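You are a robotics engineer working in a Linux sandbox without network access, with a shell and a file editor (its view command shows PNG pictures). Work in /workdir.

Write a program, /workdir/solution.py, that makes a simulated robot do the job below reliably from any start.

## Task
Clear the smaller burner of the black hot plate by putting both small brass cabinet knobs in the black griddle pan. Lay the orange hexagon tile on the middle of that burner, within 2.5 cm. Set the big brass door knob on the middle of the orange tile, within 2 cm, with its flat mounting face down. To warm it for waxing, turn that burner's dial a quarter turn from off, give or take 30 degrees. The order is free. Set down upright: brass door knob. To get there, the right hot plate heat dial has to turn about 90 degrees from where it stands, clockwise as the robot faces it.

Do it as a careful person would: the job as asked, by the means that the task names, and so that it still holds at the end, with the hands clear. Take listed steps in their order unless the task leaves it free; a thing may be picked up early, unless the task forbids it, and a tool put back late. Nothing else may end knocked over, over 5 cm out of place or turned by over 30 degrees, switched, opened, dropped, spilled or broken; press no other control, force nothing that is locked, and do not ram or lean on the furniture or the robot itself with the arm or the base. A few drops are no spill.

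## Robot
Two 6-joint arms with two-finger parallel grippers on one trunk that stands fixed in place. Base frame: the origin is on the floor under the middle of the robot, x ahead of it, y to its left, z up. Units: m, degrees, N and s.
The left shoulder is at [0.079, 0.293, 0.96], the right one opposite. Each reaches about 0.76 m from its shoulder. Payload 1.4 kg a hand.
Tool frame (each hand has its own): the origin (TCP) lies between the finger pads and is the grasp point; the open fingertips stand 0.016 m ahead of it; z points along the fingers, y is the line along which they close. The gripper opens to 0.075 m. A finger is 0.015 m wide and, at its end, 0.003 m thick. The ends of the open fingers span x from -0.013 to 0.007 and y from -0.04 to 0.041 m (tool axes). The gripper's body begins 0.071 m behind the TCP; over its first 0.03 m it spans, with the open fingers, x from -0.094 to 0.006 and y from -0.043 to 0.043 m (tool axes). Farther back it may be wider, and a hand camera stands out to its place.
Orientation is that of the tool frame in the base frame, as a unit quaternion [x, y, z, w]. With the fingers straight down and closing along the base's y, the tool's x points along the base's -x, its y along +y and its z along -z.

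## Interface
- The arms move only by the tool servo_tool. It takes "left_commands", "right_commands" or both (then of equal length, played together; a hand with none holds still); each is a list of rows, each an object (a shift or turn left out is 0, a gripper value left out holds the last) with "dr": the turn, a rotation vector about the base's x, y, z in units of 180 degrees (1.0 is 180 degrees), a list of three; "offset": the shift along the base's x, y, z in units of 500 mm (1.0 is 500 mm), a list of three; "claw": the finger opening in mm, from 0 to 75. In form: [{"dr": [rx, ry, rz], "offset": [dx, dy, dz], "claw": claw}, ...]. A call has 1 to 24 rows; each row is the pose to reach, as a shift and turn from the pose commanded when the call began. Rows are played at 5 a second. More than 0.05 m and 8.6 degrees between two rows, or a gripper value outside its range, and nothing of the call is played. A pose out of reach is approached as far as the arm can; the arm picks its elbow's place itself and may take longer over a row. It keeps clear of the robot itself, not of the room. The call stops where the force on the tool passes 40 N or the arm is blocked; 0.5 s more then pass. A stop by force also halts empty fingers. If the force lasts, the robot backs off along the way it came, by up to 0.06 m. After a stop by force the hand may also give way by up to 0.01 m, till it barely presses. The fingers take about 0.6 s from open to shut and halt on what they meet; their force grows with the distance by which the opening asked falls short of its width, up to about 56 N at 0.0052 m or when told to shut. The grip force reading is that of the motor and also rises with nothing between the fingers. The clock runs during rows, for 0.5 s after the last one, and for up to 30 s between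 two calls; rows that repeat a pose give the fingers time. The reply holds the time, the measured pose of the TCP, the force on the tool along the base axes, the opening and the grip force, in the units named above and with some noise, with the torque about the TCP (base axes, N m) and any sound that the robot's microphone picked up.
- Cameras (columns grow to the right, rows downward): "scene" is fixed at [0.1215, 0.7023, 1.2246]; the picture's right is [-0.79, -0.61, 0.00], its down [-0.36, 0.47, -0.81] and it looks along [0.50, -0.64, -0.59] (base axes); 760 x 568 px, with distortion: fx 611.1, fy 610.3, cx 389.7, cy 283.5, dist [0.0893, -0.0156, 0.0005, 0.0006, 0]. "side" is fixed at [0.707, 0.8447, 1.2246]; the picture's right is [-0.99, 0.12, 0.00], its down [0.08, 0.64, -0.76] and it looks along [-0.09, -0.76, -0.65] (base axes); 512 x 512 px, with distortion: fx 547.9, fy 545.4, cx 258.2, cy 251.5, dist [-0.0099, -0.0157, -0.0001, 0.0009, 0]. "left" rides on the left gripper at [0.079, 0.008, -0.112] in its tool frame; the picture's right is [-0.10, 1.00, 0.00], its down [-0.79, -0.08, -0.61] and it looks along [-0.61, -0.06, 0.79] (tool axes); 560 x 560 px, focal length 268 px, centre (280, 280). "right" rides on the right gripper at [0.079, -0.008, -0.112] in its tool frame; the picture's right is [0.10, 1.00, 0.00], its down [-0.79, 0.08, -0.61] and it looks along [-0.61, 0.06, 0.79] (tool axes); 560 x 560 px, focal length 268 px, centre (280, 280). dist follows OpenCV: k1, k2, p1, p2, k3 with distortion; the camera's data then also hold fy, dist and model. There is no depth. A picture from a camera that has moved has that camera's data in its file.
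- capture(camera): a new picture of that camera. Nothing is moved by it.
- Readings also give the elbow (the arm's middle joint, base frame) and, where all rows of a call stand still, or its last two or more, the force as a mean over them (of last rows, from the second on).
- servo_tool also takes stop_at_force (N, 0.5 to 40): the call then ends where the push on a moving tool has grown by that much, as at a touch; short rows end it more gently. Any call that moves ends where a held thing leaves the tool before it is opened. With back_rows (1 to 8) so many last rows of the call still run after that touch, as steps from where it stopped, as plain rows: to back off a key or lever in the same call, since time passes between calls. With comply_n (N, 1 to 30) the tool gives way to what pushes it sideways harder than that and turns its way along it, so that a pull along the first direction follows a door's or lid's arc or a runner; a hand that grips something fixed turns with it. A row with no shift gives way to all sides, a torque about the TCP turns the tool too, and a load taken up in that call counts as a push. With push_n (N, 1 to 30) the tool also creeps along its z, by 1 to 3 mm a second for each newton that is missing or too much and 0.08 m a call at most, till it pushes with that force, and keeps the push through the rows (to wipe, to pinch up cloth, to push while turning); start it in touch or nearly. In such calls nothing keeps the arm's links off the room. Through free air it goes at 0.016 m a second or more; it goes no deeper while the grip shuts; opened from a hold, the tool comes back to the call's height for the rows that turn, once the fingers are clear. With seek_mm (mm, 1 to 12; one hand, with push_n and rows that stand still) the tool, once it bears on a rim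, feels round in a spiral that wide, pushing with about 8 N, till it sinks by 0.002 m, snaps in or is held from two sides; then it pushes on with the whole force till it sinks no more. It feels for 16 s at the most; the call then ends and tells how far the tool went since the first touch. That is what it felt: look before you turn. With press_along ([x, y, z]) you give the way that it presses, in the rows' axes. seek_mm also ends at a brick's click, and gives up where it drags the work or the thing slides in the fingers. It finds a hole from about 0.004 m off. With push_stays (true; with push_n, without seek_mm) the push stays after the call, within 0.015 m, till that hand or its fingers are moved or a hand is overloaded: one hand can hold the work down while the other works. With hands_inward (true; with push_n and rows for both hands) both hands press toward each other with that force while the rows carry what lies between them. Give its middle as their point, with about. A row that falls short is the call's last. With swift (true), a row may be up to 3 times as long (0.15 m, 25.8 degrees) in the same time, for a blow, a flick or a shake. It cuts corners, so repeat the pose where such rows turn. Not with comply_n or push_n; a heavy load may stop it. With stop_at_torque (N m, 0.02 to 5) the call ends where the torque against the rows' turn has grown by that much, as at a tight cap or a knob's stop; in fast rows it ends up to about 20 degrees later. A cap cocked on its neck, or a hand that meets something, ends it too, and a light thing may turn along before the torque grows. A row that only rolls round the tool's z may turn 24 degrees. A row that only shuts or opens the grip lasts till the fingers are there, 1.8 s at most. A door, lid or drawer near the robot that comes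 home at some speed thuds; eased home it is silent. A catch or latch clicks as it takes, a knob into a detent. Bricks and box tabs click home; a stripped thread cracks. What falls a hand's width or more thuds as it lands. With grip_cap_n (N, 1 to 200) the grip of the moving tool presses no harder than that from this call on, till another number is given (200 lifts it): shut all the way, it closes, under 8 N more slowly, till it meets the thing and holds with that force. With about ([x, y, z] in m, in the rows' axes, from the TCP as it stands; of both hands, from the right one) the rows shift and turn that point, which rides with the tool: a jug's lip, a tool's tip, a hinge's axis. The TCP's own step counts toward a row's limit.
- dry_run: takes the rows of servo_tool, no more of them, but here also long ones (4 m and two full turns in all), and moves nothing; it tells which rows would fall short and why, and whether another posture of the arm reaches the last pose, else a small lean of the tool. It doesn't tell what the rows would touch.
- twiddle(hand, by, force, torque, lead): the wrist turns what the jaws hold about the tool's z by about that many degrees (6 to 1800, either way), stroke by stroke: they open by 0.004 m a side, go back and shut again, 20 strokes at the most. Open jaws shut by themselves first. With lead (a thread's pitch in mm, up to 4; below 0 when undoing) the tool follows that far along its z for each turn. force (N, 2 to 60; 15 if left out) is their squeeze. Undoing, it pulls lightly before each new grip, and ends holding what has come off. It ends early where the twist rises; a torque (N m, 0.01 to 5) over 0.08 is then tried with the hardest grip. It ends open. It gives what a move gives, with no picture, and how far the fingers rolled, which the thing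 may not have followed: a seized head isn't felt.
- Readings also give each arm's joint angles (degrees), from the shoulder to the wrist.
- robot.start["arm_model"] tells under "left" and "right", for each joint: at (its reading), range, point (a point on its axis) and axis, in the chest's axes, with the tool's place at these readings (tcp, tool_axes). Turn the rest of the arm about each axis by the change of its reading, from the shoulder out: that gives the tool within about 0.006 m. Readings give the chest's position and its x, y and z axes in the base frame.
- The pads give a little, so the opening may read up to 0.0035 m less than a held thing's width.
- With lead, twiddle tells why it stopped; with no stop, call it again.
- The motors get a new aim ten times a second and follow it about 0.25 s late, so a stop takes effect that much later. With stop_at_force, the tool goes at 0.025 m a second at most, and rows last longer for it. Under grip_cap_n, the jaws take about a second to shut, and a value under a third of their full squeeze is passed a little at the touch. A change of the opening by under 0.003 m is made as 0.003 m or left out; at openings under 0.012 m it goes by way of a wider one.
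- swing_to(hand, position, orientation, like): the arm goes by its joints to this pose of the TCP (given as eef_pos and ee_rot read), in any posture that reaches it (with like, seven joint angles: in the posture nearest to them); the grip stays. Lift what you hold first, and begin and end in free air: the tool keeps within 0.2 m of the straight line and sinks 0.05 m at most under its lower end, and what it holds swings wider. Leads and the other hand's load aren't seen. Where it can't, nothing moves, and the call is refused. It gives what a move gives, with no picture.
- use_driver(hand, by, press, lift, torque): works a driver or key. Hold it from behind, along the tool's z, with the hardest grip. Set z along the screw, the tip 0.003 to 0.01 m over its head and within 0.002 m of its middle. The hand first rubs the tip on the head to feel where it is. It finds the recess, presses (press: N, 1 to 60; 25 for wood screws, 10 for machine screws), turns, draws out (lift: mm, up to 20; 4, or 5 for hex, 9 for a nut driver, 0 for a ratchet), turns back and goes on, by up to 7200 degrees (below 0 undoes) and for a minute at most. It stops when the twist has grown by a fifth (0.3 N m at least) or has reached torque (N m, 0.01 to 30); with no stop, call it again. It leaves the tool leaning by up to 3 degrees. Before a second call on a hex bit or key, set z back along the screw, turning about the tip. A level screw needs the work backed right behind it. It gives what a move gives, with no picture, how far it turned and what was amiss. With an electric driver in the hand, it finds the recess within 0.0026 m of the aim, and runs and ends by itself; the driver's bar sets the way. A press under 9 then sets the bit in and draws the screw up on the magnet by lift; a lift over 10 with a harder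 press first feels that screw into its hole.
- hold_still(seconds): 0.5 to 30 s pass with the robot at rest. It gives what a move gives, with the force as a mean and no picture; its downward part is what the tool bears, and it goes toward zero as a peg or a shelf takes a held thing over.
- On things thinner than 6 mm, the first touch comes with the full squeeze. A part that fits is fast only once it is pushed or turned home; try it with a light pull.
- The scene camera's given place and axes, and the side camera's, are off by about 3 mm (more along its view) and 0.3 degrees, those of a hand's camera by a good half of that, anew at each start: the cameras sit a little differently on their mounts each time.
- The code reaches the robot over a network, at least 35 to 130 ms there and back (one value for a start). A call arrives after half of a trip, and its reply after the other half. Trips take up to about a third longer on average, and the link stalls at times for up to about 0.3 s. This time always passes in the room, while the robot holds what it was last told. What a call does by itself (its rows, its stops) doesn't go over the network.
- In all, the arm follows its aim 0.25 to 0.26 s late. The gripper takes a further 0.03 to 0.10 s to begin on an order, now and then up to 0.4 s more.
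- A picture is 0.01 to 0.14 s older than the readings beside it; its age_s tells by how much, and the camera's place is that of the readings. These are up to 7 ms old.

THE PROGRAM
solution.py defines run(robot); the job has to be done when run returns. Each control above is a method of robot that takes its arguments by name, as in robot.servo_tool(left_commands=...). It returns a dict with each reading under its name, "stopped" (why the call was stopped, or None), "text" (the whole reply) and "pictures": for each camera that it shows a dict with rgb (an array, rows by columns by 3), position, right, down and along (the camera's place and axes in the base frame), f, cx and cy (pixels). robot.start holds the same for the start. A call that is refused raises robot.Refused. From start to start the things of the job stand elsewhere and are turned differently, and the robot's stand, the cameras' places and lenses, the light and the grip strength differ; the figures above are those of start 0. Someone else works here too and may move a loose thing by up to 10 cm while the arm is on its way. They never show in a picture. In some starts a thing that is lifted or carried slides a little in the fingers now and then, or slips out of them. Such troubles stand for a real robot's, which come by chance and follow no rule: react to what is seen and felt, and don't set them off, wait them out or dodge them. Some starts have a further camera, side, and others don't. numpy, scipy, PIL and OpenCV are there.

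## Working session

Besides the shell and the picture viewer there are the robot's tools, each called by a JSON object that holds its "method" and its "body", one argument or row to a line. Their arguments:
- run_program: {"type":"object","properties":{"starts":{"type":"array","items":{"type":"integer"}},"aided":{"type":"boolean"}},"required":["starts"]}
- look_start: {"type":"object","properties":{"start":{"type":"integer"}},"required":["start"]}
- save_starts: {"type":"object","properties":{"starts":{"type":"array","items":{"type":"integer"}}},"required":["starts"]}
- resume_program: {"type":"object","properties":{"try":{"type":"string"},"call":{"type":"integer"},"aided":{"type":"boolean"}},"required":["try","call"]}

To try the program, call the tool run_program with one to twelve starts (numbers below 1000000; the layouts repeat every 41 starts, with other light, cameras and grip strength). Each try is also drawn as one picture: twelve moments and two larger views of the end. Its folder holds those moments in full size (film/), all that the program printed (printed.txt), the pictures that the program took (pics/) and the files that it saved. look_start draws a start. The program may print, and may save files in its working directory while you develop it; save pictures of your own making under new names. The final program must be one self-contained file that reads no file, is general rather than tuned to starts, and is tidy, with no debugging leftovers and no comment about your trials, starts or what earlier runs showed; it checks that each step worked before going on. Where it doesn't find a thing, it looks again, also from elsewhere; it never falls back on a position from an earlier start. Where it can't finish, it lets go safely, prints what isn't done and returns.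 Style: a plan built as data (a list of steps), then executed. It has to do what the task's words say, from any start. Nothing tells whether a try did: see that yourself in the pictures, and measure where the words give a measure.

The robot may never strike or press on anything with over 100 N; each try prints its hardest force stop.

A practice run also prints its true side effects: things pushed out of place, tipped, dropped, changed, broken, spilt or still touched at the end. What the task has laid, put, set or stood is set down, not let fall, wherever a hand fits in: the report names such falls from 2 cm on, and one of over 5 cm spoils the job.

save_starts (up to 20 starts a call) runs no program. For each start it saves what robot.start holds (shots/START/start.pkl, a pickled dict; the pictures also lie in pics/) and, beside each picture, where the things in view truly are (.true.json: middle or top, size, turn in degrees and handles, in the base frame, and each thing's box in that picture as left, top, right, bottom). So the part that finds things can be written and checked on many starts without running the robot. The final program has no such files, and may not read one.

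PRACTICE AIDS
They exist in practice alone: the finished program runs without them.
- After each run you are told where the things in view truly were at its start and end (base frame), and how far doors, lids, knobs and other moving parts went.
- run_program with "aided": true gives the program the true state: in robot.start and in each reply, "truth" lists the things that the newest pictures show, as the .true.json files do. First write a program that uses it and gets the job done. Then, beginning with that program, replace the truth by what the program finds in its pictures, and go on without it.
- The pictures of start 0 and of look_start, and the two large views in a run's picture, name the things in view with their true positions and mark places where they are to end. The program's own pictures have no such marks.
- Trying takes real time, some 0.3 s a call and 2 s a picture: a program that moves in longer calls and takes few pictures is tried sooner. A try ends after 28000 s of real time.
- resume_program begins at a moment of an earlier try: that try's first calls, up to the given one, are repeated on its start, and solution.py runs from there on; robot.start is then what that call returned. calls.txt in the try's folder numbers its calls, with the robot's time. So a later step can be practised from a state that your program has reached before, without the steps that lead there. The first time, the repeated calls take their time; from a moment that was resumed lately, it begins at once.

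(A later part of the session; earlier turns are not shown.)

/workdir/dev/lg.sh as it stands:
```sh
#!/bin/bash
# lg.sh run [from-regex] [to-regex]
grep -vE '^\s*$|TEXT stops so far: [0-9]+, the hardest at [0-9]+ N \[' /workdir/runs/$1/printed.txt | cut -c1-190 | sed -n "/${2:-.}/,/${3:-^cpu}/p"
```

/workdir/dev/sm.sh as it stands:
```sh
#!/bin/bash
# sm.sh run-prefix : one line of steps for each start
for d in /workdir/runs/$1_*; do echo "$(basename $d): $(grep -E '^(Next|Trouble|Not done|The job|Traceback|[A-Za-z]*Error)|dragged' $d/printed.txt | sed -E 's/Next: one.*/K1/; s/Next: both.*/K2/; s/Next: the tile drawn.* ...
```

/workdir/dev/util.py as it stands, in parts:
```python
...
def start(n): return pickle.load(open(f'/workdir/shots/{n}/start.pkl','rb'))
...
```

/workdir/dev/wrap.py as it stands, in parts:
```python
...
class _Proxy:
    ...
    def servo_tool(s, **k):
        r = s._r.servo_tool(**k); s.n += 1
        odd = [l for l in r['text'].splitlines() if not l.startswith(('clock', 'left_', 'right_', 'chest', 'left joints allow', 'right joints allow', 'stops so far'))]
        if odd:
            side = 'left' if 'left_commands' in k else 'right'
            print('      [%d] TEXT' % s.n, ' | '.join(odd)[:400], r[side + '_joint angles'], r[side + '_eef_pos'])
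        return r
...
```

```bash
cd /workdir/dev && ./sm.sh 036; ./lg.sh 036_start103 | head -120
```

```text
036_start101: K1 {the second cabinet knob is no longer where it was} K1 K2 draw draw lay door door dial DONE 
036_start103: K1 K2 {the left hand did not get to its place} Trouble while letting go: the left arm fell short K2 K2 {the first cabinet knob is no longer where it was} K2 {the first cabinet knob is no longer where it was} K2 {the first cabinet knob is no longer where it was} K2 {the first cabinet knob is no longer where it was} Not done: both cabinet knobs in the pan; the tile drawn over an edge; the tile on the burner; the tile on the burner's middle; the door knob upright on the tile's middle; the dial a quarter turn from off 
036_start105: K1 K2 K2 draw lay door dial DONE 
036_start106: K1 K2 {the first cabinet knob is no longer where it was} K2 draw lay door door dial DONE 
036_start107: K1 K2 draw lay door door dial DONE 
036_start116: K1 {the first cabinet knob is no longer where it was} K1 K2 draw lay door dial dial DONE 
036_start117: K1 {the first cabinet knob is no longer where it was} K1 {the fingers did not meet the first cabinet knob} K1 K1 K2 (drag) K2 draw draw lay door dial dial DONE 
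036_start120: K1 K2 draw lay door (drag) door door dial dial DONE 
036_start20: K1 {the second cabinet knob is no longer where it was} K1 {the fingers did not meet the first cabinet knob} K1 {the fingers did not meet the first cabinet knob} K1 {the fingers did not meet the first cabinet knob} K1 {the fingers did not meet the first cabinet knob} K1 {the fingers did not meet the first cabinet knob} Not done: one cabinet knob in the pan; both cabinet knobs in the pan; the tile drawn over an edge; the tile on the burner; the tile on the burner's middle; the door knob upright on the tile's middle; the dial a quarter turn from off 
036_start83: K1 {the left arm was stopped: stopped in row 4 (left hand): the held thing} K1 {the first cabinet knob is no longer where it was} K1 K2 draw lay door (drag) door (drag) door {no arm can draw the door knob nearer} door (drag) door (drag) door dial dial DONE 
036_start9: K1 K2 {the first cabinet knob is no longer where it was} K2 draw lay door dial dial DONE 
036_start97: K1 K2 draw lay door dial dial DONE 
      [0] TRUE cabinet knob [0.59, -0.02, 0.527] 180.0 0
      [0] TRUE cabinet knob [0.65, 0.0, 0.527] 180.0 0
      [0] TRUE griddle pan [0.686, 0.167, 0.537] -30.0 0
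      [0] TRUE hexagon floor tile [0.5, -0.27, 0.493] 180.0 0
      [0] TRUE brass door knob [0.594, -0.27, 0.472] -1.0 0
      [0] TRUE finish nail box [0.5, -0.27, 0.465] 180.0 0
      [0] TRUE hot plate [0.635, 0.09, 0.477] -90.0 0
   [4] survey True [639.3 -36.5 442. ] 0.1 pan [-19.4 239.7] corner [-239.6 -416.6] [-0.1  0.   0.   3.  -0.5 -0.9] [ 0.   0.   0.   0.9  0.2 -1.4]
   [5] travel left c0.1 h10 p90 i12 err [-0.7  0.4 -0.4]
   [6] travel right c0.0 h16 p70 i312 err [ 0.5 -0.2 -0.3]
   [8] travel right c0.1 h-10 p90 i12 err [-0.7 -0.5 -1.8]
   [9] travel left c0.0 h-27 p70 i312 err [-2.8 -0.5 -1.8]
   [10] survey True [639.3 -37.1 442.3] 0.2 pan [-19.9 240.1] corner [-239.8 -414.9] [-0.   0.1  0.   3.2 -0.7 -0.9] [ 0.   0.   0.   1.2  0.5 -1.3]
   [10] observe ['right', 'left', 'scene', 'side'] tile e[0.4 0.1 0.5] door e[-0.1  0.6  0. ] firs e[ 0.4 -0.1  0.5] seco e[ 0.7 -0.1  0.5]
   [13] observe ['left', 'scene', 'side'] tile e[-0.3 -0.3  0.5] door e[-0.3  0.7  0. ] firs e[ 0.2 -0.   0.5] seco e[ 0.5 -0.1  0.5]
Next: one cabinet knob in the pan
   [14] travel left c0.1 h-32 p48 i0 err [-0.6 -0.  -1. ]
   [15] aim first cabinet knob e[-0.   0.   0.5] shift [ 0.1  1.  -0.6] off [ 0.1  0.1  0.4  3.9 -0.8 -0.5]
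   [17] aim first cabinet knob e[-0.1  0.1  0.3] shift [-1.3 -0.6 -1.7] off [ 0.1  0.2  0.5  3.7 -0.7 -0.6]
   [19] settle [-0.4  0.6  0.1] sag [ 0.  -0.   0.   0.1 -0.1 -0.1]
   [20] grip [36.   6.5] 0.0371 err [-1.3  1.8 -2.8] F [0.0, 0.9, -1.3]
   [21] settle [0.6 0.  0.4] sag [ 0.  -0.  -0.   0.  -0.1 -0.1]
   [22] grip [32.   6.5] 0.0329 err [0.9 0.3 0.2] F [1.6, -1.0, -1.4]
   [23] grip [28.   6.5] 0.0287 err [0.9 0.3 0.2] F [-1.3, 0.7, 0.1]
   [24] grip [24.   6.5] 0.0287 err [0.9 0.3 0.2] F [-0.9, 0.3, 0.4]
   [25] grip [ 0. 18.] 0.0283 err [0.8 0.1 0.2] F [0.8, -0.5, 0.6]
   [26] took first cabinet knob [ 1.3 -0.   8.9] w 0.0283 err [-2.2  2.2 -2.9]
   [27] travel left c0.0 h-14 p48 i0 err [ 1.7 -0.1  1. ]
      [28] TRUE cabinet knob [0.623, 0.165, 0.56] -162.0 1
   [28] held [ 1.3 -0.   8.9] -> [ 1.1 -0.  10.5] turn [-0. -1.  0.] before e[ 0.3  4.2 -0.4] after e[ 1.4  3.9 -1.4] w 0.0283
   [31] settle [-1.5 -0.1 -0. ] sag [-0.  -0.1  0.   0.2 -0.  -0.1]
   [33] grip [50.] 0.0504 err [-1.5 -0.1  0.8] F [-2.7, 0.8, 3.4]
      [36] TRUE cabinet knob [0.617, 0.168, 0.532] -162.0 0
   [38] observe ['left', 'scene', 'side'] tile e[-0.4 -0.3  0.3] door e[-0.4  0.2  0. ] firs e[ 0.6  1.3 -0. ] seco e[0.7 0.5 0.5]
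Next: both cabinet knobs in the pan
   [39] travel left c1.1 h-28 p32 i0 err [1.1 0.5 1.1]
   [40] aim second cabinet knob e[0.6 0.6 0.5] shift [-0.4  0.1 -0.9] off [ 0.1  0.1  0.3  3.9 -0.6 -0.3]
   [42] update 0.22 False [ 0.2  0.2  0.4  3.9 -0.6 -0.3]
   [42] aim second cabinet knob e[0.5 0.6 0.5] shift [-0.7 -0.8 -2. ] off [ 0.2  0.2  0.4  3.9 -0.6 -0.3]
Trouble: the left hand did not get to its place
Trouble while letting go: the left arm fell short
   [45] travel left c0.0 h-27 p70 i312 err [-25.2  12.6 -39.7]
   [46] update 0.66 True [ 0.   0.2  0.3  3.6 -0.5 -0.5]
   [48] observe ['left', 'scene', 'side'] tile e[-0.5 -0.5  0.2] door e[0.5 0.7 0. ] firs e[ 0.5  1.3 -0. ] seco e[0.4 0.5 0.5]
Next: both cabinet knobs in the pan
   [49] travel left c1.0 h-28 p32 i0 err [-10.2   6.9 -18.6]
   [50] aim second cabinet knob e[0.3 0.5 0.5] shift [-0.2  0.  -0.5] off [ 0.2  0.2  0.3  3.8 -0.5 -0.2]
   [52] update 0.25 False [ 0.3  0.2  0.3  3.8 -0.6 -0.1]
   [52] aim second cabinet knob e[0.3 0.5 0.5] shift [-0.6 -0.8 -1.5] off [ 0.3  0.2  0.3  3.8 -0.6 -0.1]
   [57] settle [ -5.4   3.3 -11.9] sag [ 0.1  0.4  1.5 -0.6 -0.1 -0.2]
   [58] grip [36.   6.5] 0.0371 err [ 5.  -1.8  7.6] F [-10.8, 5.3, 17.3]
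   [62] settle [-1.1  0.2 -3. ] sag [ 0.1  1.1  2.8 -1.1 -0.2 -0.1]
   [63] grip [32.   6.5] 0.0311 err [ 3.  -0.1  5.2] F [-20.8, 11.2, 25.5]
   [64] grip [28.   6.5] 0.0276 err [ 3.4 -0.   5.5] F [-20.3, 11.5, 26.3]
   [65] grip [24.   6.5] 0.0273 err [ 4.  -0.3  5.5] F [-6.9, 4.0, 15.2]
   [66] grip [ 0. 18.] 0.0269 err [ 3.5 -0.4  5.5] F [-17.3, 9.9, 23.3]
   [67] took second cabinet knob [ 6.7 -0.   9.6] w 0.0269 err [ -6.1   5.4 -14.5]
   [68] travel left c0.0 h-8 p32 i0 err [-20.9   6.7 -25.6]
      [69] TRUE cabinet knob [0.671, 0.273, 0.532] 151.0 0
      [69] TRUE cabinet knob [0.58, 0.229, 0.528] -167.0 6
      [69] TRUE griddle pan [0.718, 0.222, 0.536] -77.0 0
   [69] update 0.18 False [ 0.1  0.1  0.   3.6 -0.4 -0.5]
   [69] held [ 6.7 -0.   9.6] -> [13.   0.  11.2] turn [-0. -1. -0.] before e[-3.6  5.7  5.3] after e[-5.8  5.9 -0.8] w 0.0269
   [74] settle [ 8.5 -2.   7.9] sag [-0.7 -2.7  0.9 -0.4 -1.5 -0.4]
   [76] grip [50.] 0.05 err [-1.4  1.5 -4.3] F [0.1, -0.7, -0.8]
      [79] TRUE cabinet knob [0.692, 0.283, 0.533] 147.0 7
      [79] TRUE cabinet knob [0.601, 0.228, 0.527] -165.0 0
      [79] TRUE griddle pan [0.736, 0.229, 0.537] -81.0 7
   [79] update 0.14 False [ 0.2  0.2 -0.   3.7 -0.4 -0.4]
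   [81] observe ['left', 'scene', 'side'] tile e[-0.4  0.   0.2] door e[-0.5  0.7  0. ] firs e[  4.1  -2.9 -18.9] seco e[-1.   1.9  5. ]
Next: both cabinet knobs in the pan
   [82] travel left c12.9 h-32 p44 i0 err [-2.8  4.3  2.3]
Trouble: the first cabinet knob is no longer where it was
   [84] grip [70.] 0.07 err [2.4 2.4 7.1] F [-5.3, -0.5, 2.8]
   [85] travel left c0.0 h-27 p70 i312 err [-8.1 -3.  -3.5]
   [86] update 0.59 True [ 0.2  0.2  0.4  3.7 -0.5 -0.6]
   [88] observe ['left', 'scene', 'side'] tile e[ 0.  -0.5  0.3] door e[0.  1.1 0. ] firs e[  4.1   2.1 -18.9] seco e[-2.1 -0.1  5. ]
Next: both cabinet knobs in the pan
   [89] travel left c10.0 h-17 p48 i0 err [1.7 5.8 4.5]
Trouble: the first cabinet knob is no longer where it was
   [91] grip [70.] 0.07 err [1.9 4.  4.5] F [-1.9, -0.3, 1.6]
   [92] travel left c0.0 h-27 p70 i312 err [-4.1 -3.7 -3.4]
   [93] update 0.57 True [ 0.1  0.1  0.5  3.7 -0.6 -0.7]
   [95] observe ['left', 'scene', 'side'] tile e[ 0.1 -0.4  0.3] door e[-0.5  1.2  0. ] firs e[  4.3   1.1 -18.9] seco e[-1.9 -0.   5. ]
Next: both cabinet knobs in the pan
   [96] travel left c10.0 h-17 p48 i0 err [3.2 3.5 4.9]
Trouble: the first cabinet knob is no longer where it was
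   [98] grip [70.] 0.07 err [3.5 2.9 5.2] F [3.3, 0.1, -1.1]
   [99] travel left c0.0 h-27 p70 i312 err [-4.8 -2.  -3.9]
   [100] update 0.57 True [-0.   0.1  0.5  3.7 -0.6 -0.9]
   [102] observe ['left', 'scene', 'side'] tile e[ 0.1 -0.4  0.4] door e[-0.4  1.2  0. ] firs e[  4.    2.5 -18.9] seco e[-2.2 -0.   5. ]
Next: both cabinet knobs in the pan
   [103] travel left c10.0 h-17 p48 i0 err [2.3 6.4 3.8]
Trouble: the first cabinet knob is no longer where it was
   [105] grip [70.] 0.07 err [2.9 4.3 4.5] F [-0.4, 0.6, 0.0]
   [106] travel left c0.0 h-27 p70 i312 err [-4.  -3.  -3.9]
   [107] update 0.60 True [-0.1  0.1  0.6  3.6 -0.7 -0.9]
   [109] observe ['left', 'scene', 'side'] tile e[ 0.2 -0.4  0.4] door e[-0.4  1.2  0. ] firs e[  4.1   2.5 -18.9] seco e[-2.1 -0.   5. ]
   [110] travel left c0.1 h10 p90 i12 err [-13.7   7.1 -10.4]
   [112] observe ['scene', 'side'] tile e[-0.8 -0.4  0.4] door e[-0.9  0.2  0. ] firs e[  4.6  -6.  -18.9] seco e[-0.1  1.   5. ]
Not done: both cabinet knobs in the pan; the tile drawn over an edge; the tile on the burner; the tile on the burner's middle; the door knob upright on the tile's middle; the dial a quarter 
cpu 98
```

View /workdir/runs/036_start103/film.png

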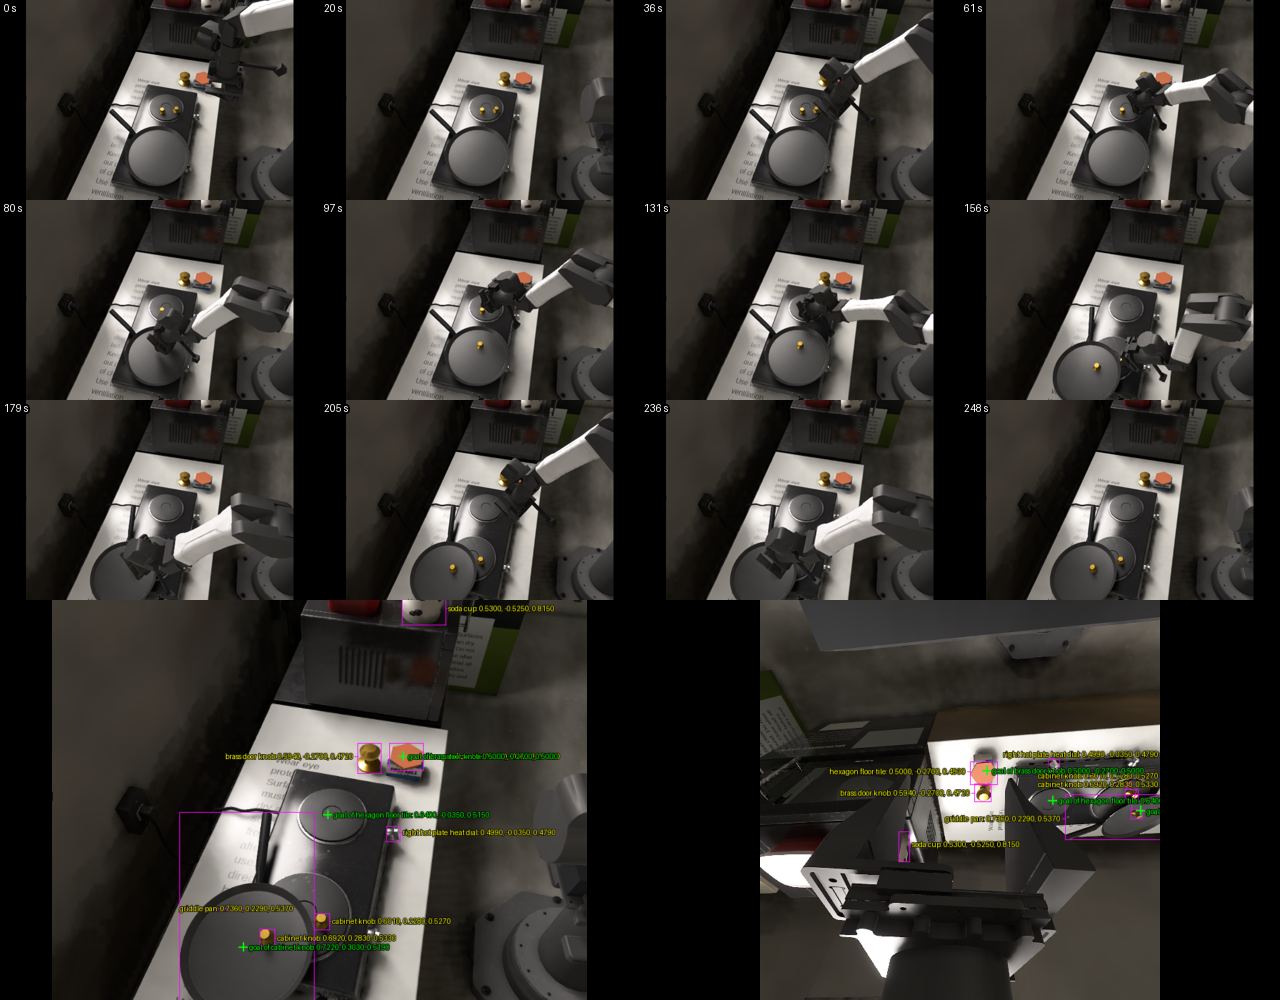

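```bash
cd /workdir/runs/036_start103 && ls | head -20; sed -n 38,50p calls.txt | cut -c1-900; grep -n TEXT printed.txt | head
```

```text
calls.txt
film
film.png
pics
printed.txt
solution.py
upd.pkl
v011.jpg
v015.jpg
v017.jpg
v028.jpg
v036.jpg
v040.jpg
v042.jpg
v046.jpg
v050.jpg
v052.jpg
v069.jpg
v079.jpg
v083.jpg
38 86.2 s capture
39 97.2 s servo_tool
40 97.3 s capture
41 100.9 s servo_tool
42 101.0 s capture
43 104.7 s servo_tool
44 106.2 s servo_tool
45 109.9 s servo_tool
46 110.0 s capture
47 111.7 s capture
48 111.9 s capture
49 123.7 s servo_tool
50 123.8 s capture
```

```bash
cd /workdir/dev && ./lg.sh 036_start20 | head -90
```

```text
      [0] TRUE cabinet knob [0.64, 0.08, 0.527] 180.0 0
      [0] TRUE cabinet knob [0.7, 0.1, 0.527] 180.0 0
      [0] TRUE griddle pan [0.736, 0.267, 0.537] -30.0 0
      [0] TRUE hexagon floor tile [0.55, -0.17, 0.493] 180.0 0
      [0] TRUE brass door knob [0.687, -0.189, 0.472] -136.0 0
      [0] TRUE finish nail box [0.55, -0.17, 0.465] 180.0 0
      [0] TRUE hot plate [0.685, 0.19, 0.477] -90.0 0
   [4] survey True [688.8  63.4 440.3] -0.0 pan [-19.8 240.1] corner [-239.  -413.3] [-0.  -0.  -0.  -1.2 -2.5  3.6] [0.1 0.  0.  3.  0.9 0.2]
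   [5] travel left c0.1 h10 p90 i12 err [-0.5  1.4  0.2]
   [6] travel right c0.0 h24 p70 i312 err [2.  0.7 0.9]
   [8] travel right c0.1 h-10 p90 i12 err [ 0.1 -0.5  0.6]
   [9] travel left c0.0 h-15 p70 i312 err [-1.3 -0.2 -2.5]
   [10] survey True [689.6  64.8 440. ] 0.0 pan [-19.9 240.4] corner [-239.7 -413.4] [ 0.  -0.1 -0.1 -1.1 -2.4  3.5] [0.1 0.1 0.1 2.6 1.1 0.4]
   [10] observe ['right', 'left', 'scene', 'side'] tile e[ 0.1 -0.1  0.5] door e[0.4 0.4 0. ] firs e[0.5 0.3 0.5] seco e[0.4 0.  0.5]
   [13] observe ['left', 'scene', 'side'] tile e[-0.8 -0.7  0.5] door e[-0.5  0.4  0. ] firs e[ 0.6 -0.2  0.5] seco e[-0.   0.5  0.5]
Next: one cabinet knob in the pan
   [14] travel left c0.1 h-20 p48 i0 err [-0.8 -2.2  0.4]
   [15] aim second cabinet knob e[0.1 0.5 0.6] shift [ 0.3  0.9 -0.1] off [ 0.  -0.1  0.2 -0.6 -2.4  3.6]
      [17] TRUE cabinet knob [0.716, 0.044, 0.527] 174.0 0
Trouble: the second cabinet knob is no longer where it was
   [18] grip [70.] 0.07 err [-0.3 -0.1  0.3] F [-1.0, 1.0, 0.7]
   [21] travel left c0.0 h-15 p70 i312 err [1.4 1.1 1.9]
   [22] update 0.64 True [-0.2  0.   0.3 -1.1 -2.4  3.8]
   [24] observe ['left', 'scene', 'side'] tile e[-0.7 -0.8  0.6] door e[0.1 0.2 0. ] firs e[ 0.2 -0.3  0.5] seco e[  2.1 -19.7   0.5]
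Next: one cabinet knob in the pan
   [25] travel left c10.9 h-17 p32 i0 err [-1.3 -1.  -1.5]
   [26] aim first cabinet knob e[ 0.5 -0.3  0.5] shift [-0.1  0.5 -0.5] off [-0.1 -0.1  0.2 -0.9 -2.4  3.5]
   [28] aim first cabinet knob e[ 0.5 -0.3  0.5] shift [ 0.2  1.  -1. ] off [-0.2  0.   0.2 -1.1 -2.4  3.5]
   [32] settle [ 0.2 -0.2 -0.1] sag [ 0.1 -0.  -0.6  0.7 -0.1  0. ]
   [33] grip [36.   6.5] 0.037 err [-2.9  1.4 -4.4] F [-2.5, 1.0, 2.3]
   [34] settle [ 1.1 -0.7  0.5] sag [ 0.1 -0.  -1.   0.8 -0.1  0. ]
   [35] grip [32.   6.5] 0.033 err [-1.   1.5 -1.3] F [0.8, -0.3, -1.8]
   [36] grip [28.   6.5] 0.029 err [-1.   1.4 -1.2] F [-0.2, 0.1, -1.1]
   [37] grip [24.   6.5] 0.025 err [ 0.   1.1 -0. ] F [1.5, -0.8, -1.7]
   [38] grip [20.   6.5] 0.021 err [0.9 0.8 1.6] F [-2.4, 0.9, 0.9]
   [39] grip [16.   6.5] 0.017 err [3.8 0.2 5.3] F [-1.7, 0.2, 1.7]
Trouble: the fingers did not meet the first cabinet knob
   [40] grip [37.] 0.037 err [3.9 0.3 5.4] F [-1.4, 1.0, -0.1]
   [43] travel left c0.0 h-15 p70 i312 err [0.1 2.  0.1]
      [44] TRUE cabinet knob [0.708, 0.096, 0.527] 174.0 0
   [44] update 0.65 True [-0.3  0.1  0.3 -1.1 -2.4  3.6]
   [46] observe ['left', 'scene', 'side'] tile e[-0.6 -0.8  0.5] door e[-0.2  0.2  0. ] firs e[0.5 0.6 0.5] seco e[0.3 0.8 0.5]
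Next: one cabinet knob in the pan
   [47] travel left c14.7 h-17 p28 i0 err [2.4 0.5 3.1]
   [48] aim first cabinet knob e[0.6 0.7 0.5] shift [ 0.3  0.9 -0.1] off [-0.1 -0.   0.2 -0.9 -2.5  3.4]
   [50] aim first cabinet knob e[0.7 0.6 0.6] shift [-0.2  0.  -1.5] off [-0.2  0.1  0.3 -1.  -2.6  3.7]
   [52] settle [ 0.6  0.2 -0.3] sag [ 0.  -0.2  0.   0.2 -0.1  0.1]
   [53] grip [36.   6.5] 0.037 err [-5.8  2.6 -7.9] F [0.0, -0.2, -2.0]
   [57] settle [ 1.6 -1.   1. ] sag [ 0.  -0.4 -0.2  0.1 -0.1  0.1]
   [58] grip [32.   6.5] 0.033 err [-2.8  2.  -3. ] F [4.3, -1.7, -4.3]
   [59] grip [28.   6.5] 0.029 err [-3.1  1.8 -3.2] F [1.8, -0.8, -2.9]
   [60] grip [24.   6.5] 0.0236 err [-1.1  0.9 -0.3] F [2.6, -1.2, -3.0]
   [61] grip [20.   6.5] 0.0206 err [0.1 1.1 1.3] F [-2.7, 1.2, 1.0]
   [62] grip [16.   6.5] 0.0166 err [0.2 0.6 1.6] F [-2.4, 1.0, 1.1]
Trouble: the fingers did not meet the first cabinet knob
   [63] grip [36.6] 0.0366 err [2.2 0.5 3.9] F [-3.4, 1.6, 2.4]
   [66] travel left c0.0 h-15 p70 i312 err [ 1.3 -0.   1. ]
   [67] update 0.66 True [-0.3  0.2  0.4 -1.3 -2.4  3.6]
   [69] observe ['left', 'scene', 'side'] tile e[-0.4 -0.8  0.6] door e[-0.5  0.1  0. ] firs e[0.6 0.1 0.5] seco e[ 0.5 -0.3  0.5]
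Next: one cabinet knob in the pan
   [70] travel left c16.4 h-17 p32 i0 err [1.3 0.6 2.2]
   [71] aim first cabinet knob e[0.7 0.1 0.5] shift [-0.5  0.1 -0.9] off [-0.2  0.1  0.3 -1.1 -2.4  3.4]
   [73] aim first cabinet knob e[0.8 0.1 0.5] shift [-0.2 -0.5 -0.5] off [-0.2  0.2  0.3 -1.3 -2.4  3.5]
   [77] settle [ 0.4 -0.5 -0.4] sag [-0.1  0.6 -2.1  1.2 -0.1  0. ]
   [78] grip [36.   6.5] 0.0366 err [-2.   1.1 -2.5] F [5.3, -1.4, -5.2]
   [79] settle [ 0.4 -0.6 -0.6] sag [-0.1  0.6 -2.3  1.4 -0.1  0. ]
   [80] grip [32.   6.5] 0.0326 err [ 2.5 -0.2  3.1] F [-1.4, 0.9, 0.4]
   [81] grip [28.   6.5] 0.0286 err [ 2.5 -0.6  3.2] F [1.1, -0.1, -1.3]
   [82] grip [24.   6.5] 0.0246 err [-0.5  0.6 -0.7] F [2.7, -1.2, -2.8]
   [83] grip [20.   6.5] 0.0206 err [0.3 0.2 0.7] F [2.3, -0.7, -1.3]
   [84] grip [16.   6.5] 0.0166 err [0.3 0.3 0.7] F [-0.3, 0.0, 0.9]
Trouble: the fingers did not meet the first cabinet knob
   [85] grip [36.6] 0.0366 err [-1.4  0.9 -1.9] F [1.7, 0.3, -2.3]
   [88] travel left c0.0 h-15 p70 i312 err [1.6 0.1 0.4]
   [89] update 0.65 True [-0.3  0.3  0.3 -1.4 -2.4  3.6]
   [91] observe ['left', 'scene', 'side'] tile e[-0.3 -0.8  0.6] door e[-0.4  0.1  0. ] firs e[0.8 0.1 0.5] seco e[0.1 0.2 0.5]
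Next: one cabinet knob in the pan
   [92] travel left c16.5 h-17 p32 i0 err [ 1.1 -1.6  1.8]
   [93] aim first cabinet knob e[0.8 0.1 0.5] shift [-0.6 -0.4 -0.9] off [-0.3  0.2  0.3 -1.2 -2.4  3.5]
   [95] aim first cabinet knob e[0.9 0.1 0.5] shift [-0.2  0.  -1. ] off [-0.2  0.3  0.2 -1.4 -2.4  3.5]
   [97] settle [-0.  -0.1  0.6] sag [-0.  -0.  -0.6  0.5 -0.2  0.1]
   [98] grip [36.   6.5] 0.0347 err [-1.9  0.4 -2.6] F [5.3, -1.9, -5.1]
   [102] settle [-0.5 -0.1 -1. ] sag [-0.  -0.1 -0.   0.3 -0.2  0. ]
   [103] grip [32.   6.5] 0.0307 err [-5.1  1.8 -7.1] F [3.7, -0.6, -3.5]
   [104] grip [28.   6.5] 0.0266 err [-6.2  2.2 -8.4] F [3.8, -1.0, -3.9]
   [105] grip [24.   6.5] 0.0227 err [-6.1  2.1 -8.3] F [1.4, -0.9, -4.2]
   [106] grip [20.   6.5] 0.0197 err [-6.1  2.1 -8.2] F [2.5, -1.0, -3.5]
   [107] grip [16.   6.5] 0.0157 err [-2.3  1.1 -3.3] F [-2.4, 0.6, 0.8]
Trouble: the fingers did not meet the first cabinet knob
   [108] grip [35.7] 0.0358 err [-5.5  2.1 -7.2] F [2.2, 0.2, -3.1]
```

```bash
cd /workdir/dev && cat > ../solution.py <<'EOF'
import numpy as np
def run(robot):
    print(robot.start['text'])
    r = robot.servo_tool(left_commands=[{"offset":[0,0,0]}]*5)
    print(r['text'])
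    r = robot.servo_tool(left_commands=[{"offset":[-0.02,0.01,0.04]}]*5)
    print(r['text'])
    r = robot.servo_tool(left_commands=[{"offset":[-0.02,0.01,0.04]}]*5)
    print(r['text'])
EOF
python - <<'EOF'
import pickle, numpy as np
np.set_printoptions(precision=2, suppress=True, linewidth=200)
U=pickle.load(open('/workdir/runs/036_start103/upd.pkl','rb'))
for u in U:
    r=u['replies']['left']
    print(u['n'], u['q'], r['left_eef_pos'], r['left_contact_force'], u['sense'])
EOF
```

```text
11 [-27.3   61.1   73.54   8.3    0.6    0.8 ] [0.4906, 0.0767, 0.6726] [-3.5, 1.7, 2.2] [-1.  1. -1. -1.  1.  1.]
15 [-32.2   76.4   60.44 -16.7    0.7    1.  ] [0.5599, -0.0172, 0.6398] [-6.5, 4.5, 5.4] [-1.    1.   -1.   -1.    1.    0.92]
17 [-32.4   88.    51.04 -19.     0.6    0.6 ] [0.5594, -0.0188, 0.5811] [-6.9, 3.8, 6.4] [-0.97  1.   -1.   -1.    1.    0.46]
28 [-13.8   84.5   60.64 -25.7    0.6    0.6 ] [0.6154, 0.1624, 0.5821] [-8.7, 1.9, 6.7] [ 1.    1.   -1.   -1.    0.08  0.24]
36 [-13.8   68.8   78.84 -27.8    0.6    0.7 ] [0.5889, 0.1687, 0.6449] [5.3, -1.7, -5.8] [ 0.02 -1.    1.    1.    0.01  0.01]
40 [-27.7   83.5   59.44 -38.7    0.6    0.4 ] [0.6135, 0.0084, 0.6366] [-3.9, 2.3, 4.6] [-1.    1.   -1.   -1.   -0.43 -0.25]
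42 [-28.    97.    46.64 -40.3    0.4    0.3 ] [0.6119, 0.0046, 0.5764] [-5.3, 3.0, 5.0] [-1.    1.   -1.    0.06 -0.1  -0.81]
46 [-27.2   65.3   75.24   5.6    0.9    0.4 ] [0.4693, 0.0871, 0.6349] [3.3, -2.7, -3.8] [ 1.   -1.    1.    1.    0.51  0.42]
50 [-27.7   85.    60.24 -39.     0.4    0.7 ] [0.6023, 0.0147, 0.6172] [-6.3, 4.1, 7.3] [-0.69  1.   -1.   -1.    0.32  0.8 ]
52 [-27.9   97.7   46.34 -39.7    0.7    0.6 ] [0.6078, 0.0084, 0.5681] [-5.2, 3.6, 5.0] [-1.    1.   -1.    0.25  0.53  0.31]
69 [ -7.    87.9   82.04 -62.9    2.6    0.6 ] [0.567, 0.2307, 0.5605] [-3.4, -0.7, 8.6] [ 1.   1.  -1.  -1.   0.5  0.1]
79 [ -7.9   74.   100.64 -71.9   -0.1    0.5 ] [0.5482, 0.233, 0.635] [0.5, -0.7, -4.8] [ 0.02 -1.    1.    1.    0.01  0.01]
83 [  5.4   77.9   56.64 -11.2   24.7   29.8 ] [0.6515, 0.3057, 0.6411] [-6.6, -1.0, 2.5] [ 1.  1. -1.  1.  1.  1.]
86 [-27.8   60.4   75.54   6.6    0.2   -0.4 ] [0.4853, 0.0745, 0.6712] [5.0, -1.7, -3.2] [-1. -1.  1.  1. -1. -1.]
90 [  2.3   76.6   57.14 -12.2   12.6   15.2 ] [0.6579, 0.2983, 0.6477] [-0.3, -0.8, 0.0] [ 1.  1. -1. -1.  1.  1.]
93 [-27.6   60.7   75.14   5.9    0.5    0.1 ] [0.4897, 0.0738, 0.6716] [5.2, -1.2, -2.4] [-1. -1.  1.  1. -1. -1.]
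97 [  1.8   76.7   56.74 -12.1   12.2   15.2 ] [0.6591, 0.2952, 0.6478] [-1.4, -1.0, 2.5] [ 1.  1. -1. -1.  1.  1.]
100 [-27.4   60.7   75.34   5.9    0.6    0.1 ] [0.4893, 0.0756, 0.6709] [4.7, -2.5, -3.1] [-1. -1.  1.  1. -1. -1.]
104 [  2.5   76.7   57.04 -12.2   12.9   15.6 ] [0.6572, 0.3002, 0.6463] [-8.6, -1.2, 5.5] [ 1.  1. -1. -1.  1.  1.]
107 [-27.6   60.9   74.74   6.3    0.5    0.2 ] [0.4902, 0.0742, 0.671] [7.2, -3.3, -4.0] [-1. -1.  1.  1. -1. -1.]
```

{"method": "resume_program", "body": {
  "try": "036_start103",
  "call": 43
}}

```text
start 103: the program ran to its end; ended at 110 s after 3 calls; force stops 0; side effects: none; picture: runs/037_start103/film.png
truly, at the start (base frame, m): cabinet knob middle [0.59, -0.02, 0.527], turned 180.0 degrees; griddle pan middle [0.686, 0.167, 0.537], turned -30.0 degrees; cabinet knob middle [0.65, 0.0, 0.527], turned 180.0 degrees; hexagon floor tile middle [0.5, -0.27, 0.493], turned 180.0 degrees; right plate top [0.64, -0.035, 0.515], turned -90.0 degrees; brass door knob middle [0.594, -0.27, 0.472], turned -1.0 degrees; right hot plate heat dial middle [0.499, -0.035, 0.479], turned to 210.0 degrees (shut 210.0, open 0.0); soda cup middle [0.53, -0.525, 0.815], turned 180.0 degrees; left hot plate heat dial middle [0.499, 0.215, 0.479], turned to 210.0 degrees (shut 210.0, open 0.0); finish nail box middle [0.5, -0.27, 0.465], turned 180.0 degrees; hot plate middle [0.635, 0.09, 0.477], turned -90.0 degrees
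truly, at the end (base frame, m): cabinet knob middle [0.617, 0.168, 0.532], turned -162.0 degrees; griddle pan middle [0.686, 0.167, 0.537], turned -30.0 degrees; cabinet knob middle [0.65, 0.0, 0.527], turned 180.0 degrees; hexagon floor tile middle [0.5, -0.27, 0.493], turned 180.0 degrees; right plate top [0.64, -0.035, 0.515], turned -90.0 degrees; brass door knob middle [0.594, -0.27, 0.472], turned -1.0 degrees; right hot plate heat dial middle [0.499, -0.035, 0.479], turned to 210.0 degrees (shut 210.0, open 0.0); hot plate middle [0.635, 0.09, 0.477], turned -90.0 degrees; left hot plate heat dial middle [0.499, 0.215, 0.479], turned to 210.0 degrees (shut 210.0, open 0.0); finish nail box middle [0.5, -0.27, 0.465], turned 180.0 degrees; soda cup middle [0.53, -0.525, 0.815], turned 180.0 degrees; hot plate cord middle [0.964, -0.011, 0.367]
truly, parts that move: right hot plate heat dial turns from 210 (shut) to 0 (open) degrees: 210 at the start, 210 to 210 on the way, 210 at the end; left hot plate heat dial turns from 210 (shut) to 0 (open) degrees: 210 at the start, 210 to 210 on the way, 210 at the end
-0.134, 0.528]
left_contact_force: [-15.9, 9.0, 19.0]
left_mean force: [-16.3, 9.0, 18.62]
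left_torque: [-0.02, -0.06, -0.01]
left_gripper_width: 0.0504
left_grip_force: 0.0
left_joint angles: [28.1, 109.9, 0.0, 28.1, -24.0, 89.6, -0.2]
left_elbow: [0.297, 0.1739, 0.87]
right_eef_pos: [0.2499, -0.3333, 0.936]
right_ee_rot: [0.098, 0.995, -0.001, 0.016]
right_contact_force: [1.3, 0.8, 0.2]
right_mean force: [1.17, -0.01, -0.05]
right_torque: [-0.04, 0.0, -0.01]
right_gripper_width: 0.0749
right_grip_force: 0.1
right_joint angles: [-10.2, -8.7, 0.0, 122.3, 64.5, 89.9, 1.0]
right_elbow: [0.04, -0.2959, 1.2211]
left joints allow a turn about the tool's z of: [60.0, -50.0]
chest position: [0.0001, 0.0, 0.9598]
chest axes: [[1.0, 0.0, 0.0], [0.0, 1.0, 0.0], [0.0, 0.0, 1.0]]
clock: 108.0
left_eef_pos: [0.6161, 0.002, 0.5487]
left_ee_rot: [0.213, 0.839, -0.124, 0.485]
left_contact_force: [10.9, -5.5, -11.6]
left_mean force: [9.4, -4.33, -10.58]
left_torque: [0.07, 0.11, -0.02]
left_gripper_width: 0.0504
left_grip_force: 0.2
left_joint angles: [28.1, 104.5, 0.0, 47.3, -31.9, 89.6, -0.2]
left_elbow: [0.303, 0.1698, 0.8941]
right_eef_pos: [0.2499, -0.3333, 0.936]
right_ee_rot: [0.098, 0.995, -0.001, 0.016]
right_contact_force: [1.5, 0.5, 0.1]
right_mean force: [1.23, -0.13, -0.2]
right_torque: [-0.03, -0.01, 0.0]
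right_gripper_width: 0.0749
right_grip_force: 0.1
right_joint angles: [-10.2, -8.7, 0.0, 122.3, 64.5, 89.9, 1.0]
right_elbow: [0.04, -0.2959, 1.2211]
left joints allow a turn about the tool's z of: [120.0, -120.0]
chest position: [0.0001, 0.0, 0.9598]
chest axes: [[1.0, 0.0, 0.0], [0.0, 1.0, 0.0], [0.0, 0.0, 1.0]]
clock: 109.7
left_eef_pos: [0.6116, 0.0042, 0.5808]
left_ee_rot: [0.212, 0.833, -0.126, 0.495]
left_contact_force: [5.2, -2.4, -3.9]
left_mean force: [5.92, -2.65, -5.49]
left_torque: [0.01, 0.08, 0.01]
left_gripper_width: 0.0504
left_grip_force: 0.1
left_joint angles: [28.1, 95.4, 0.0, 60.9, -37.8, 89.6, -0.2]
left_elbow: [0.3092, 0.167, 0.9348]
right_eef_pos: [0.2499, -0.3333, 0.936]
right_ee_rot: [0.098, 0.995, -0.001, 0.016]
right_contact_force: [0.5, 0.0, 0.8]
right_mean force: [1.45, -0.08, 0.05]
right_torque: [-0.01, -0.05, -0.01]
right_gripper_width: 0.0749
right_grip_force: 0.1
right_joint angles: [-10.2, -8.7, 0.0, 122.3, 64.5, 89.9, 1.0]
right_elbow: [0.04, -0.2959, 1.2211]
left joints allow a turn about the tool's z of: [120.0, -120.0]
chest position: [0.0001, 0.0, 0.9598]
chest axes: [[1.0, 0.0, 0.0], [0.0, 1.0, 0.0], [0.0, 0.0, 1.0]]
```

```bash
cd /workdir/runs/037_start103 && head -12 printed.txt | cut -c1-500; cd /workdir/dev; python - <<'EOF'
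import pickle, numpy as np
U=pickle.load(open('/workdir/runs/036_start103/upd.pkl','rb'))
for u in U[5:8]:
    print(u['n'], u['replies']['left']['text'][:700]); print(list(u['replies']['left'].keys()))
EOF
```

```text
clock: 104.7
left_eef_pos: [0.6558, -0.0188, 0.5862]
left_ee_rot: [0.207, 0.815, -0.133, 0.524]
left_contact_force: [-18.8, 10.9, 21.9]
left_torque: [0.0, -0.1, -0.03]
left_gripper_width: 0.0504
left_grip_force: 0.3
left_joint angles: [28.1, 110.0, 0.0, 28.5, -24.1, 89.6, -0.2]
left_elbow: [0.297, 0.1739, 0.87]
right_eef_pos: [0.2499, -0.3333, 0.936]
right_ee_rot: [0.098, 0.995, -0.001, 0.016]
right_contact_force: [-0.2, 0.3, 0.4]
40 clock: 97.2
left_eef_pos: [0.6135, 0.0084, 0.6366]
left_ee_rot: [0.21, 0.831, -0.125, 0.5]
left_contact_force: [-3.9, 2.3, 4.6]
left_torque: [0.09, 0.09, 0.05]
left_gripper_width: 0.0504
left_grip_force: 0.1
left_joint angles: [27.7, 83.5, 0.0, 73.2, -38.7, 89.4, -0.4]
left_elbow: [0.3101, 0.1691, 0.9901]
right_eef_pos: [0.2501, -0.3334, 0.9364]
right_ee_rot: [0.098, 0.995, -0.001, 0.017]
right_contact_force: [0.9, 0.4, 0.2]
right_torque: [-0.02, -0.01, -0.02]
right_gripper_width: 0.0749
right_grip_force: 0.1
right_joint angles: [-10.2, -8.7, 0.0, 122.3, 64.5, 89.9, 1.0]
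right_elbow: [0.041, -0.2959, 1.2209]
left joints allow a turn about the tool's z of: [120.0, -120.0]
chest position: [0.0
['stopped', 'text', 'clock', 'left_eef_pos', 'left_ee_rot', 'left_contact_force', 'left_torque', 'left_gripper_width', 'left_grip_force', 'left_joint angles', 'left_elbow', 'right_eef_pos', 'right_ee_rot', 'right_contact_force', 'right_torque', 'right_gripper_width', 'right_grip_force', 'right_joint angles', 'right_elbow', "left joints allow a turn about the tool's z of", 'chest position', 'chest axes']
42 clock: 100.9
left_eef_pos: [0.6119, 0.0046, 0.5764]
left_ee_rot: [0.21, 0.826, -0.128, 0.507]
left_contact_force: [-5.3, 3.0, 5.0]
left_torque: [-0.02, -0.06, -0.03]
left_gripper_width: 0.0504
left_grip_force: 0.0
left_joint angles: [28.0, 97.0, 0.0, 60.4, -40.3, 89.6, -0.3]
left_elbow: [0.309, 0.1671, 0.928]
right_eef_pos: [0.2501, -0.3333, 0.9364]
right_ee_rot: [0.098, 0.995, -0.001, 0.017]
right_contact_force: [0.5, -0.4, 0.7]
right_torque: [-0.02, -0.02, 0.01]
right_gripper_width: 0.0749
right_grip_force: 0.2
right_joint angles: [-10.2, -8.7, 0.0, 122.3, 64.5, 89.9, 1.0]
right_elbow: [0.041, -0.2959, 1.2209]
left joints allow a turn about the tool's z of: [120.0, -120.0]
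chest position: 
['stopped', 'text', 'clock', 'left_eef_pos', 'left_ee_rot', 'left_contact_force', 'left_torque', 'left_gripper_width', 'left_grip_force', 'left_joint angles', 'left_elbow', 'right_eef_pos', 'right_ee_rot', 'right_contact_force', 'right_torque', 'right_gripper_width', 'right_grip_force', 'right_joint angles', 'right_elbow', "left joints allow a turn about the tool's z of", 'chest position', 'chest axes']
46 clock: 109.9
left_eef_pos: [0.4693, 0.0871, 0.6349]
left_ee_rot: [0.237, 0.956, -0.047, 0.168]
left_contact_force: [3.3, -2.7, -3.8]
left_torque: [0.03, 0.04, -0.03]
left_gripper_width: 0.0749
left_grip_force: 0.0
left_joint angles: [27.2, 65.3, 0.0, 89.0, 5.6, 89.1, -0.4]
left_elbow: [0.291, 0.1812, 1.0701]
right_eef_pos: [0.25, -0.3333, 0.9364]
right_ee_rot: [0.098, 0.995, -0.001, 0.017]
right_contact_force: [0.8, -0.3, 0.4]
right_torque: [-0.03, -0.02, 0.01]
right_gripper_width: 0.0749
right_grip_force: 0.0
right_joint angles: [-10.2, -8.7, 0.0, 122.3, 64.5, 89.9, 1.0]
right_elbow: [0.04, -0.296, 1.221]
left joints allow a turn about the tool's z of: [120.0, -120.0]
chest position: [0.000
['stopped', 'text', 'clock', 'left_eef_pos', 'left_ee_rot', 'left_contact_force', 'left_torque', 'left_gripper_width', 'left_grip_force', 'left_joint angles', 'left_elbow', 'right_eef_pos', 'right_ee_rot', 'right_contact_force', 'right_torque', 'right_gripper_width', 'right_grip_force', 'right_joint angles', 'right_elbow', "left joints allow a turn about the tool's z of", 'chest position', 'chest axes']
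```

```bash
cd /workdir/dev && cat p1.py > ../solution.py; cat >> ../solution.py <<'EOF'
np.set_printoptions(precision=4, suppress=True, linewidth=200)
def show(r):
    odd = [l for l in r['text'].splitlines() if not l.startswith(('left_', 'right_', 'chest'))]
    print(r['left_eef_pos'], r['left_joint angles'], r['left_contact_force'], odd)
def run(robot):
    show(robot.start)
    d = np.array([0.026, -0.0139, -0.0235])
    rows = [{"offset": (d * k / 11 / .5).tolist()} for k in range(1, 12)]
    print(robot.dry_run(left_commands=rows)['text'][:600])
    for k in range(11):
        show(robot.servo_tool(left_commands=[{"offset": (d / 10 / .5).tolist()}]))
    show(robot.servo_tool(left_commands=[{"offset":[0,0,0]}]*5))
    show(robot.servo_tool(left_commands=[{"offset":(-d*1.1*k/11/.5).tolist()} for k in range(1,12)]))
    show(robot.servo_tool(left_commands=rows))
    show(robot.servo_tool(left_commands=[{"offset":[0,0,0]}]*5))
EOF
```

```text
(no output)
```

{"method": "resume_program", "body": {
  "try": "036_start103",
  "call": 42
}}

```text
start 103: the program ran to its end; ended at 120 s after 16 calls; force stops 1, the hardest at 40 N; side effects: none; picture: runs/038_start103/film.png
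truly, at the start (base frame, m): cabinet knob middle [0.59, -0.02, 0.527], turned 180.0 degrees; griddle pan middle [0.686, 0.167, 0.537], turned -30.0 degrees; cabinet knob middle [0.65, 0.0, 0.527], turned 180.0 degrees; hexagon floor tile middle [0.5, -0.27, 0.493], turned 180.0 degrees; right plate top [0.64, -0.035, 0.515], turned -90.0 degrees; brass door knob middle [0.594, -0.27, 0.472], turned -1.0 degrees; right hot plate heat dial middle [0.499, -0.035, 0.479], turned to 210.0 degrees (shut 210.0, open 0.0); soda cup middle [0.53, -0.525, 0.815], turned 180.0 degrees; left hot plate heat dial middle [0.499, 0.215, 0.479], turned to 210.0 degrees (shut 210.0, open 0.0); finish nail box middle [0.5, -0.27, 0.465], turned 180.0 degrees; hot plate middle [0.635, 0.09, 0.477], turned -90.0 degrees
truly, at the end (base frame, m): cabinet knob middle [0.617, 0.168, 0.532], turned -162.0 degrees; griddle pan middle [0.686, 0.167, 0.537], turned -30.0 degrees; cabinet knob middle [0.65, 0.0, 0.527], turned 180.0 degrees; hexagon floor tile middle [0.5, -0.27, 0.493], turned 180.0 degrees; right plate top [0.64, -0.035, 0.515], turned -90.0 degrees; brass door knob middle [0.594, -0.27, 0.472], turned -1.0 degrees; right hot plate heat dial middle [0.499, -0.035, 0.479], turned to 210.0 degrees (shut 210.0, open 0.0); hot plate middle [0.635, 0.09, 0.477], turned -90.0 degrees; left hot plate heat dial middle [0.499, 0.215, 0.479], turned to 210.0 degrees (shut 210.0, open 0.0); finish nail box middle [0.5, -0.27, 0.465], turned 180.0 degrees; soda cup middle [0.53, -0.525, 0.815], turned 180.0 degrees; hot plate cord middle [0.964, -0.011, 0.367]; hot plate plug middle [1.073, 0.03, 0.47], turned -90.0 degrees
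truly, parts that move: right hot plate heat dial turns from 210 (shut) to 0 (open) degrees: 210 at the start, 210 to 210 on the way, 210 at the end; left hot plate heat dial turns from 210 (shut) to 0 (open) degrees: 210 at the start, 210 to 210 on the way, 210 at the end
.7, 3.6] ['clock: 103.9', "left joints allow a turn about the tool's z of: [120.0, -120.0]"]
[0.6211, -0.0003, 0.5676] [28.0, 101.2, 0.0, 52.0, -36.0, 89.6, -0.1] [-5.8, 4.2, 6.6] ['clock: 104.8', "left joints allow a turn about the tool's z of: [120.0, -120.0]"]
[0.6237, -0.0017, 0.5647] [28.1, 102.8, 0.0, 49.1, -34.7, 89.6, -0.1] [-7.5, 3.1, 6.9] ['clock: 105.6', "left joints allow a turn about the tool's z of: [120.0, -120.0]"]
[0.6267, -0.0033, 0.5624] [28.1, 104.4, 0.0, 46.0, -33.2, 89.6, -0.1] [-6.6, 4.6, 6.5] ['clock: 106.5', "left joints allow a turn about the tool's z of: [120.0, -120.0]"]
[0.6292, -0.0046, 0.5596] [28.0, 106.1, 0.0, 42.7, -31.6, 89.6, -0.1] [-8.6, 4.2, 6.7] ['clock: 107.3', "left joints allow a turn about the tool's z of: [110.0, -110.0]"]
[0.6318, -0.0057, 0.5574] [28.1, 107.7, 0.0, 39.5, -30.0, 89.6, -0.1] [-7.5, 4.2, 6.3] ['clock: 108.1', "left joints allow a turn about the tool's z of: [100.0, -90.0]"]
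[0.633, -0.007, 0.5534] [28.1, 109.9, 0.0, 35.4, -27.8, 89.6, -0.1] [-8.8, 6.5, 9.4] ['clock: 109.0', "left joints allow a turn about the tool's z of: [80.0, -80.0]"]
[0.6501, -0.0156, 0.5758] [28.1, 110.7, 0.0, 29.5, -25.2, 89.6, -0.1] [-14.7, 7.9, 16.1] ['clock: 109.8', "left joints allow a turn about the tool's z of: [60.0, -50.0]"]
[0.6796, -0.029, 0.634] [27.9, 106.7, 0.0, 26.0, -21.4, 89.6, -0.3] [-10.3, 5.3, 5.9] ['clock: 111.2', "left joints allow a turn about the tool's z of: [60.0, -50.0]", 'stops so far: 1, the hardest at 40 N', 'stopped in row 1 (left hand): the force on the tool passed its limit at 40 N (the readings are from after the stop); the commanded pose is now the measured one']
[0.6749, -0.0267, 0.6257] [27.9, 106.6, 0.0, 27.4, -21.5, 89.6, -0.3] [-24.6, 13.7, 14.7] ['clock: 112.9', "left joints allow a turn about the tool's z of: [60.0, -50.0]", 'stops so far: 1, the hardest at 40 N']
[0.6562, -0.0166, 0.6628] [27.9, 89.4, 0.0, 58.7, -37.9, 89.6, -0.3] [7.9, -3.8, -6.7] ['clock: 115.7', "left joints allow a turn about the tool's z of: [110.0, -110.0]", 'stops so far: 1, the hardest at 40 N']
[0.6853, -0.0314, 0.6525] [27.8, 103.3, 0.0, 31.0, -25.6, 89.5, -0.3] [-11.3, 5.8, 8.5] ['clock: 118.8', "left joints allow a turn about the tool's z of: [100.0, -90.0]", 'stops so far: 1, the hardest at 40 N']
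[0.6851, -0.0324, 0.6528] [27.9, 103.3, 0.0, 31.0, -25.6, 89.6, -0.3] [-9.7, 5.0, 6.5] ['clock: 120.4', "left joints allow a turn about the tool's z of: [100.0, -90.0]", 'stops so far: 1, the hardest at 40 N']
```

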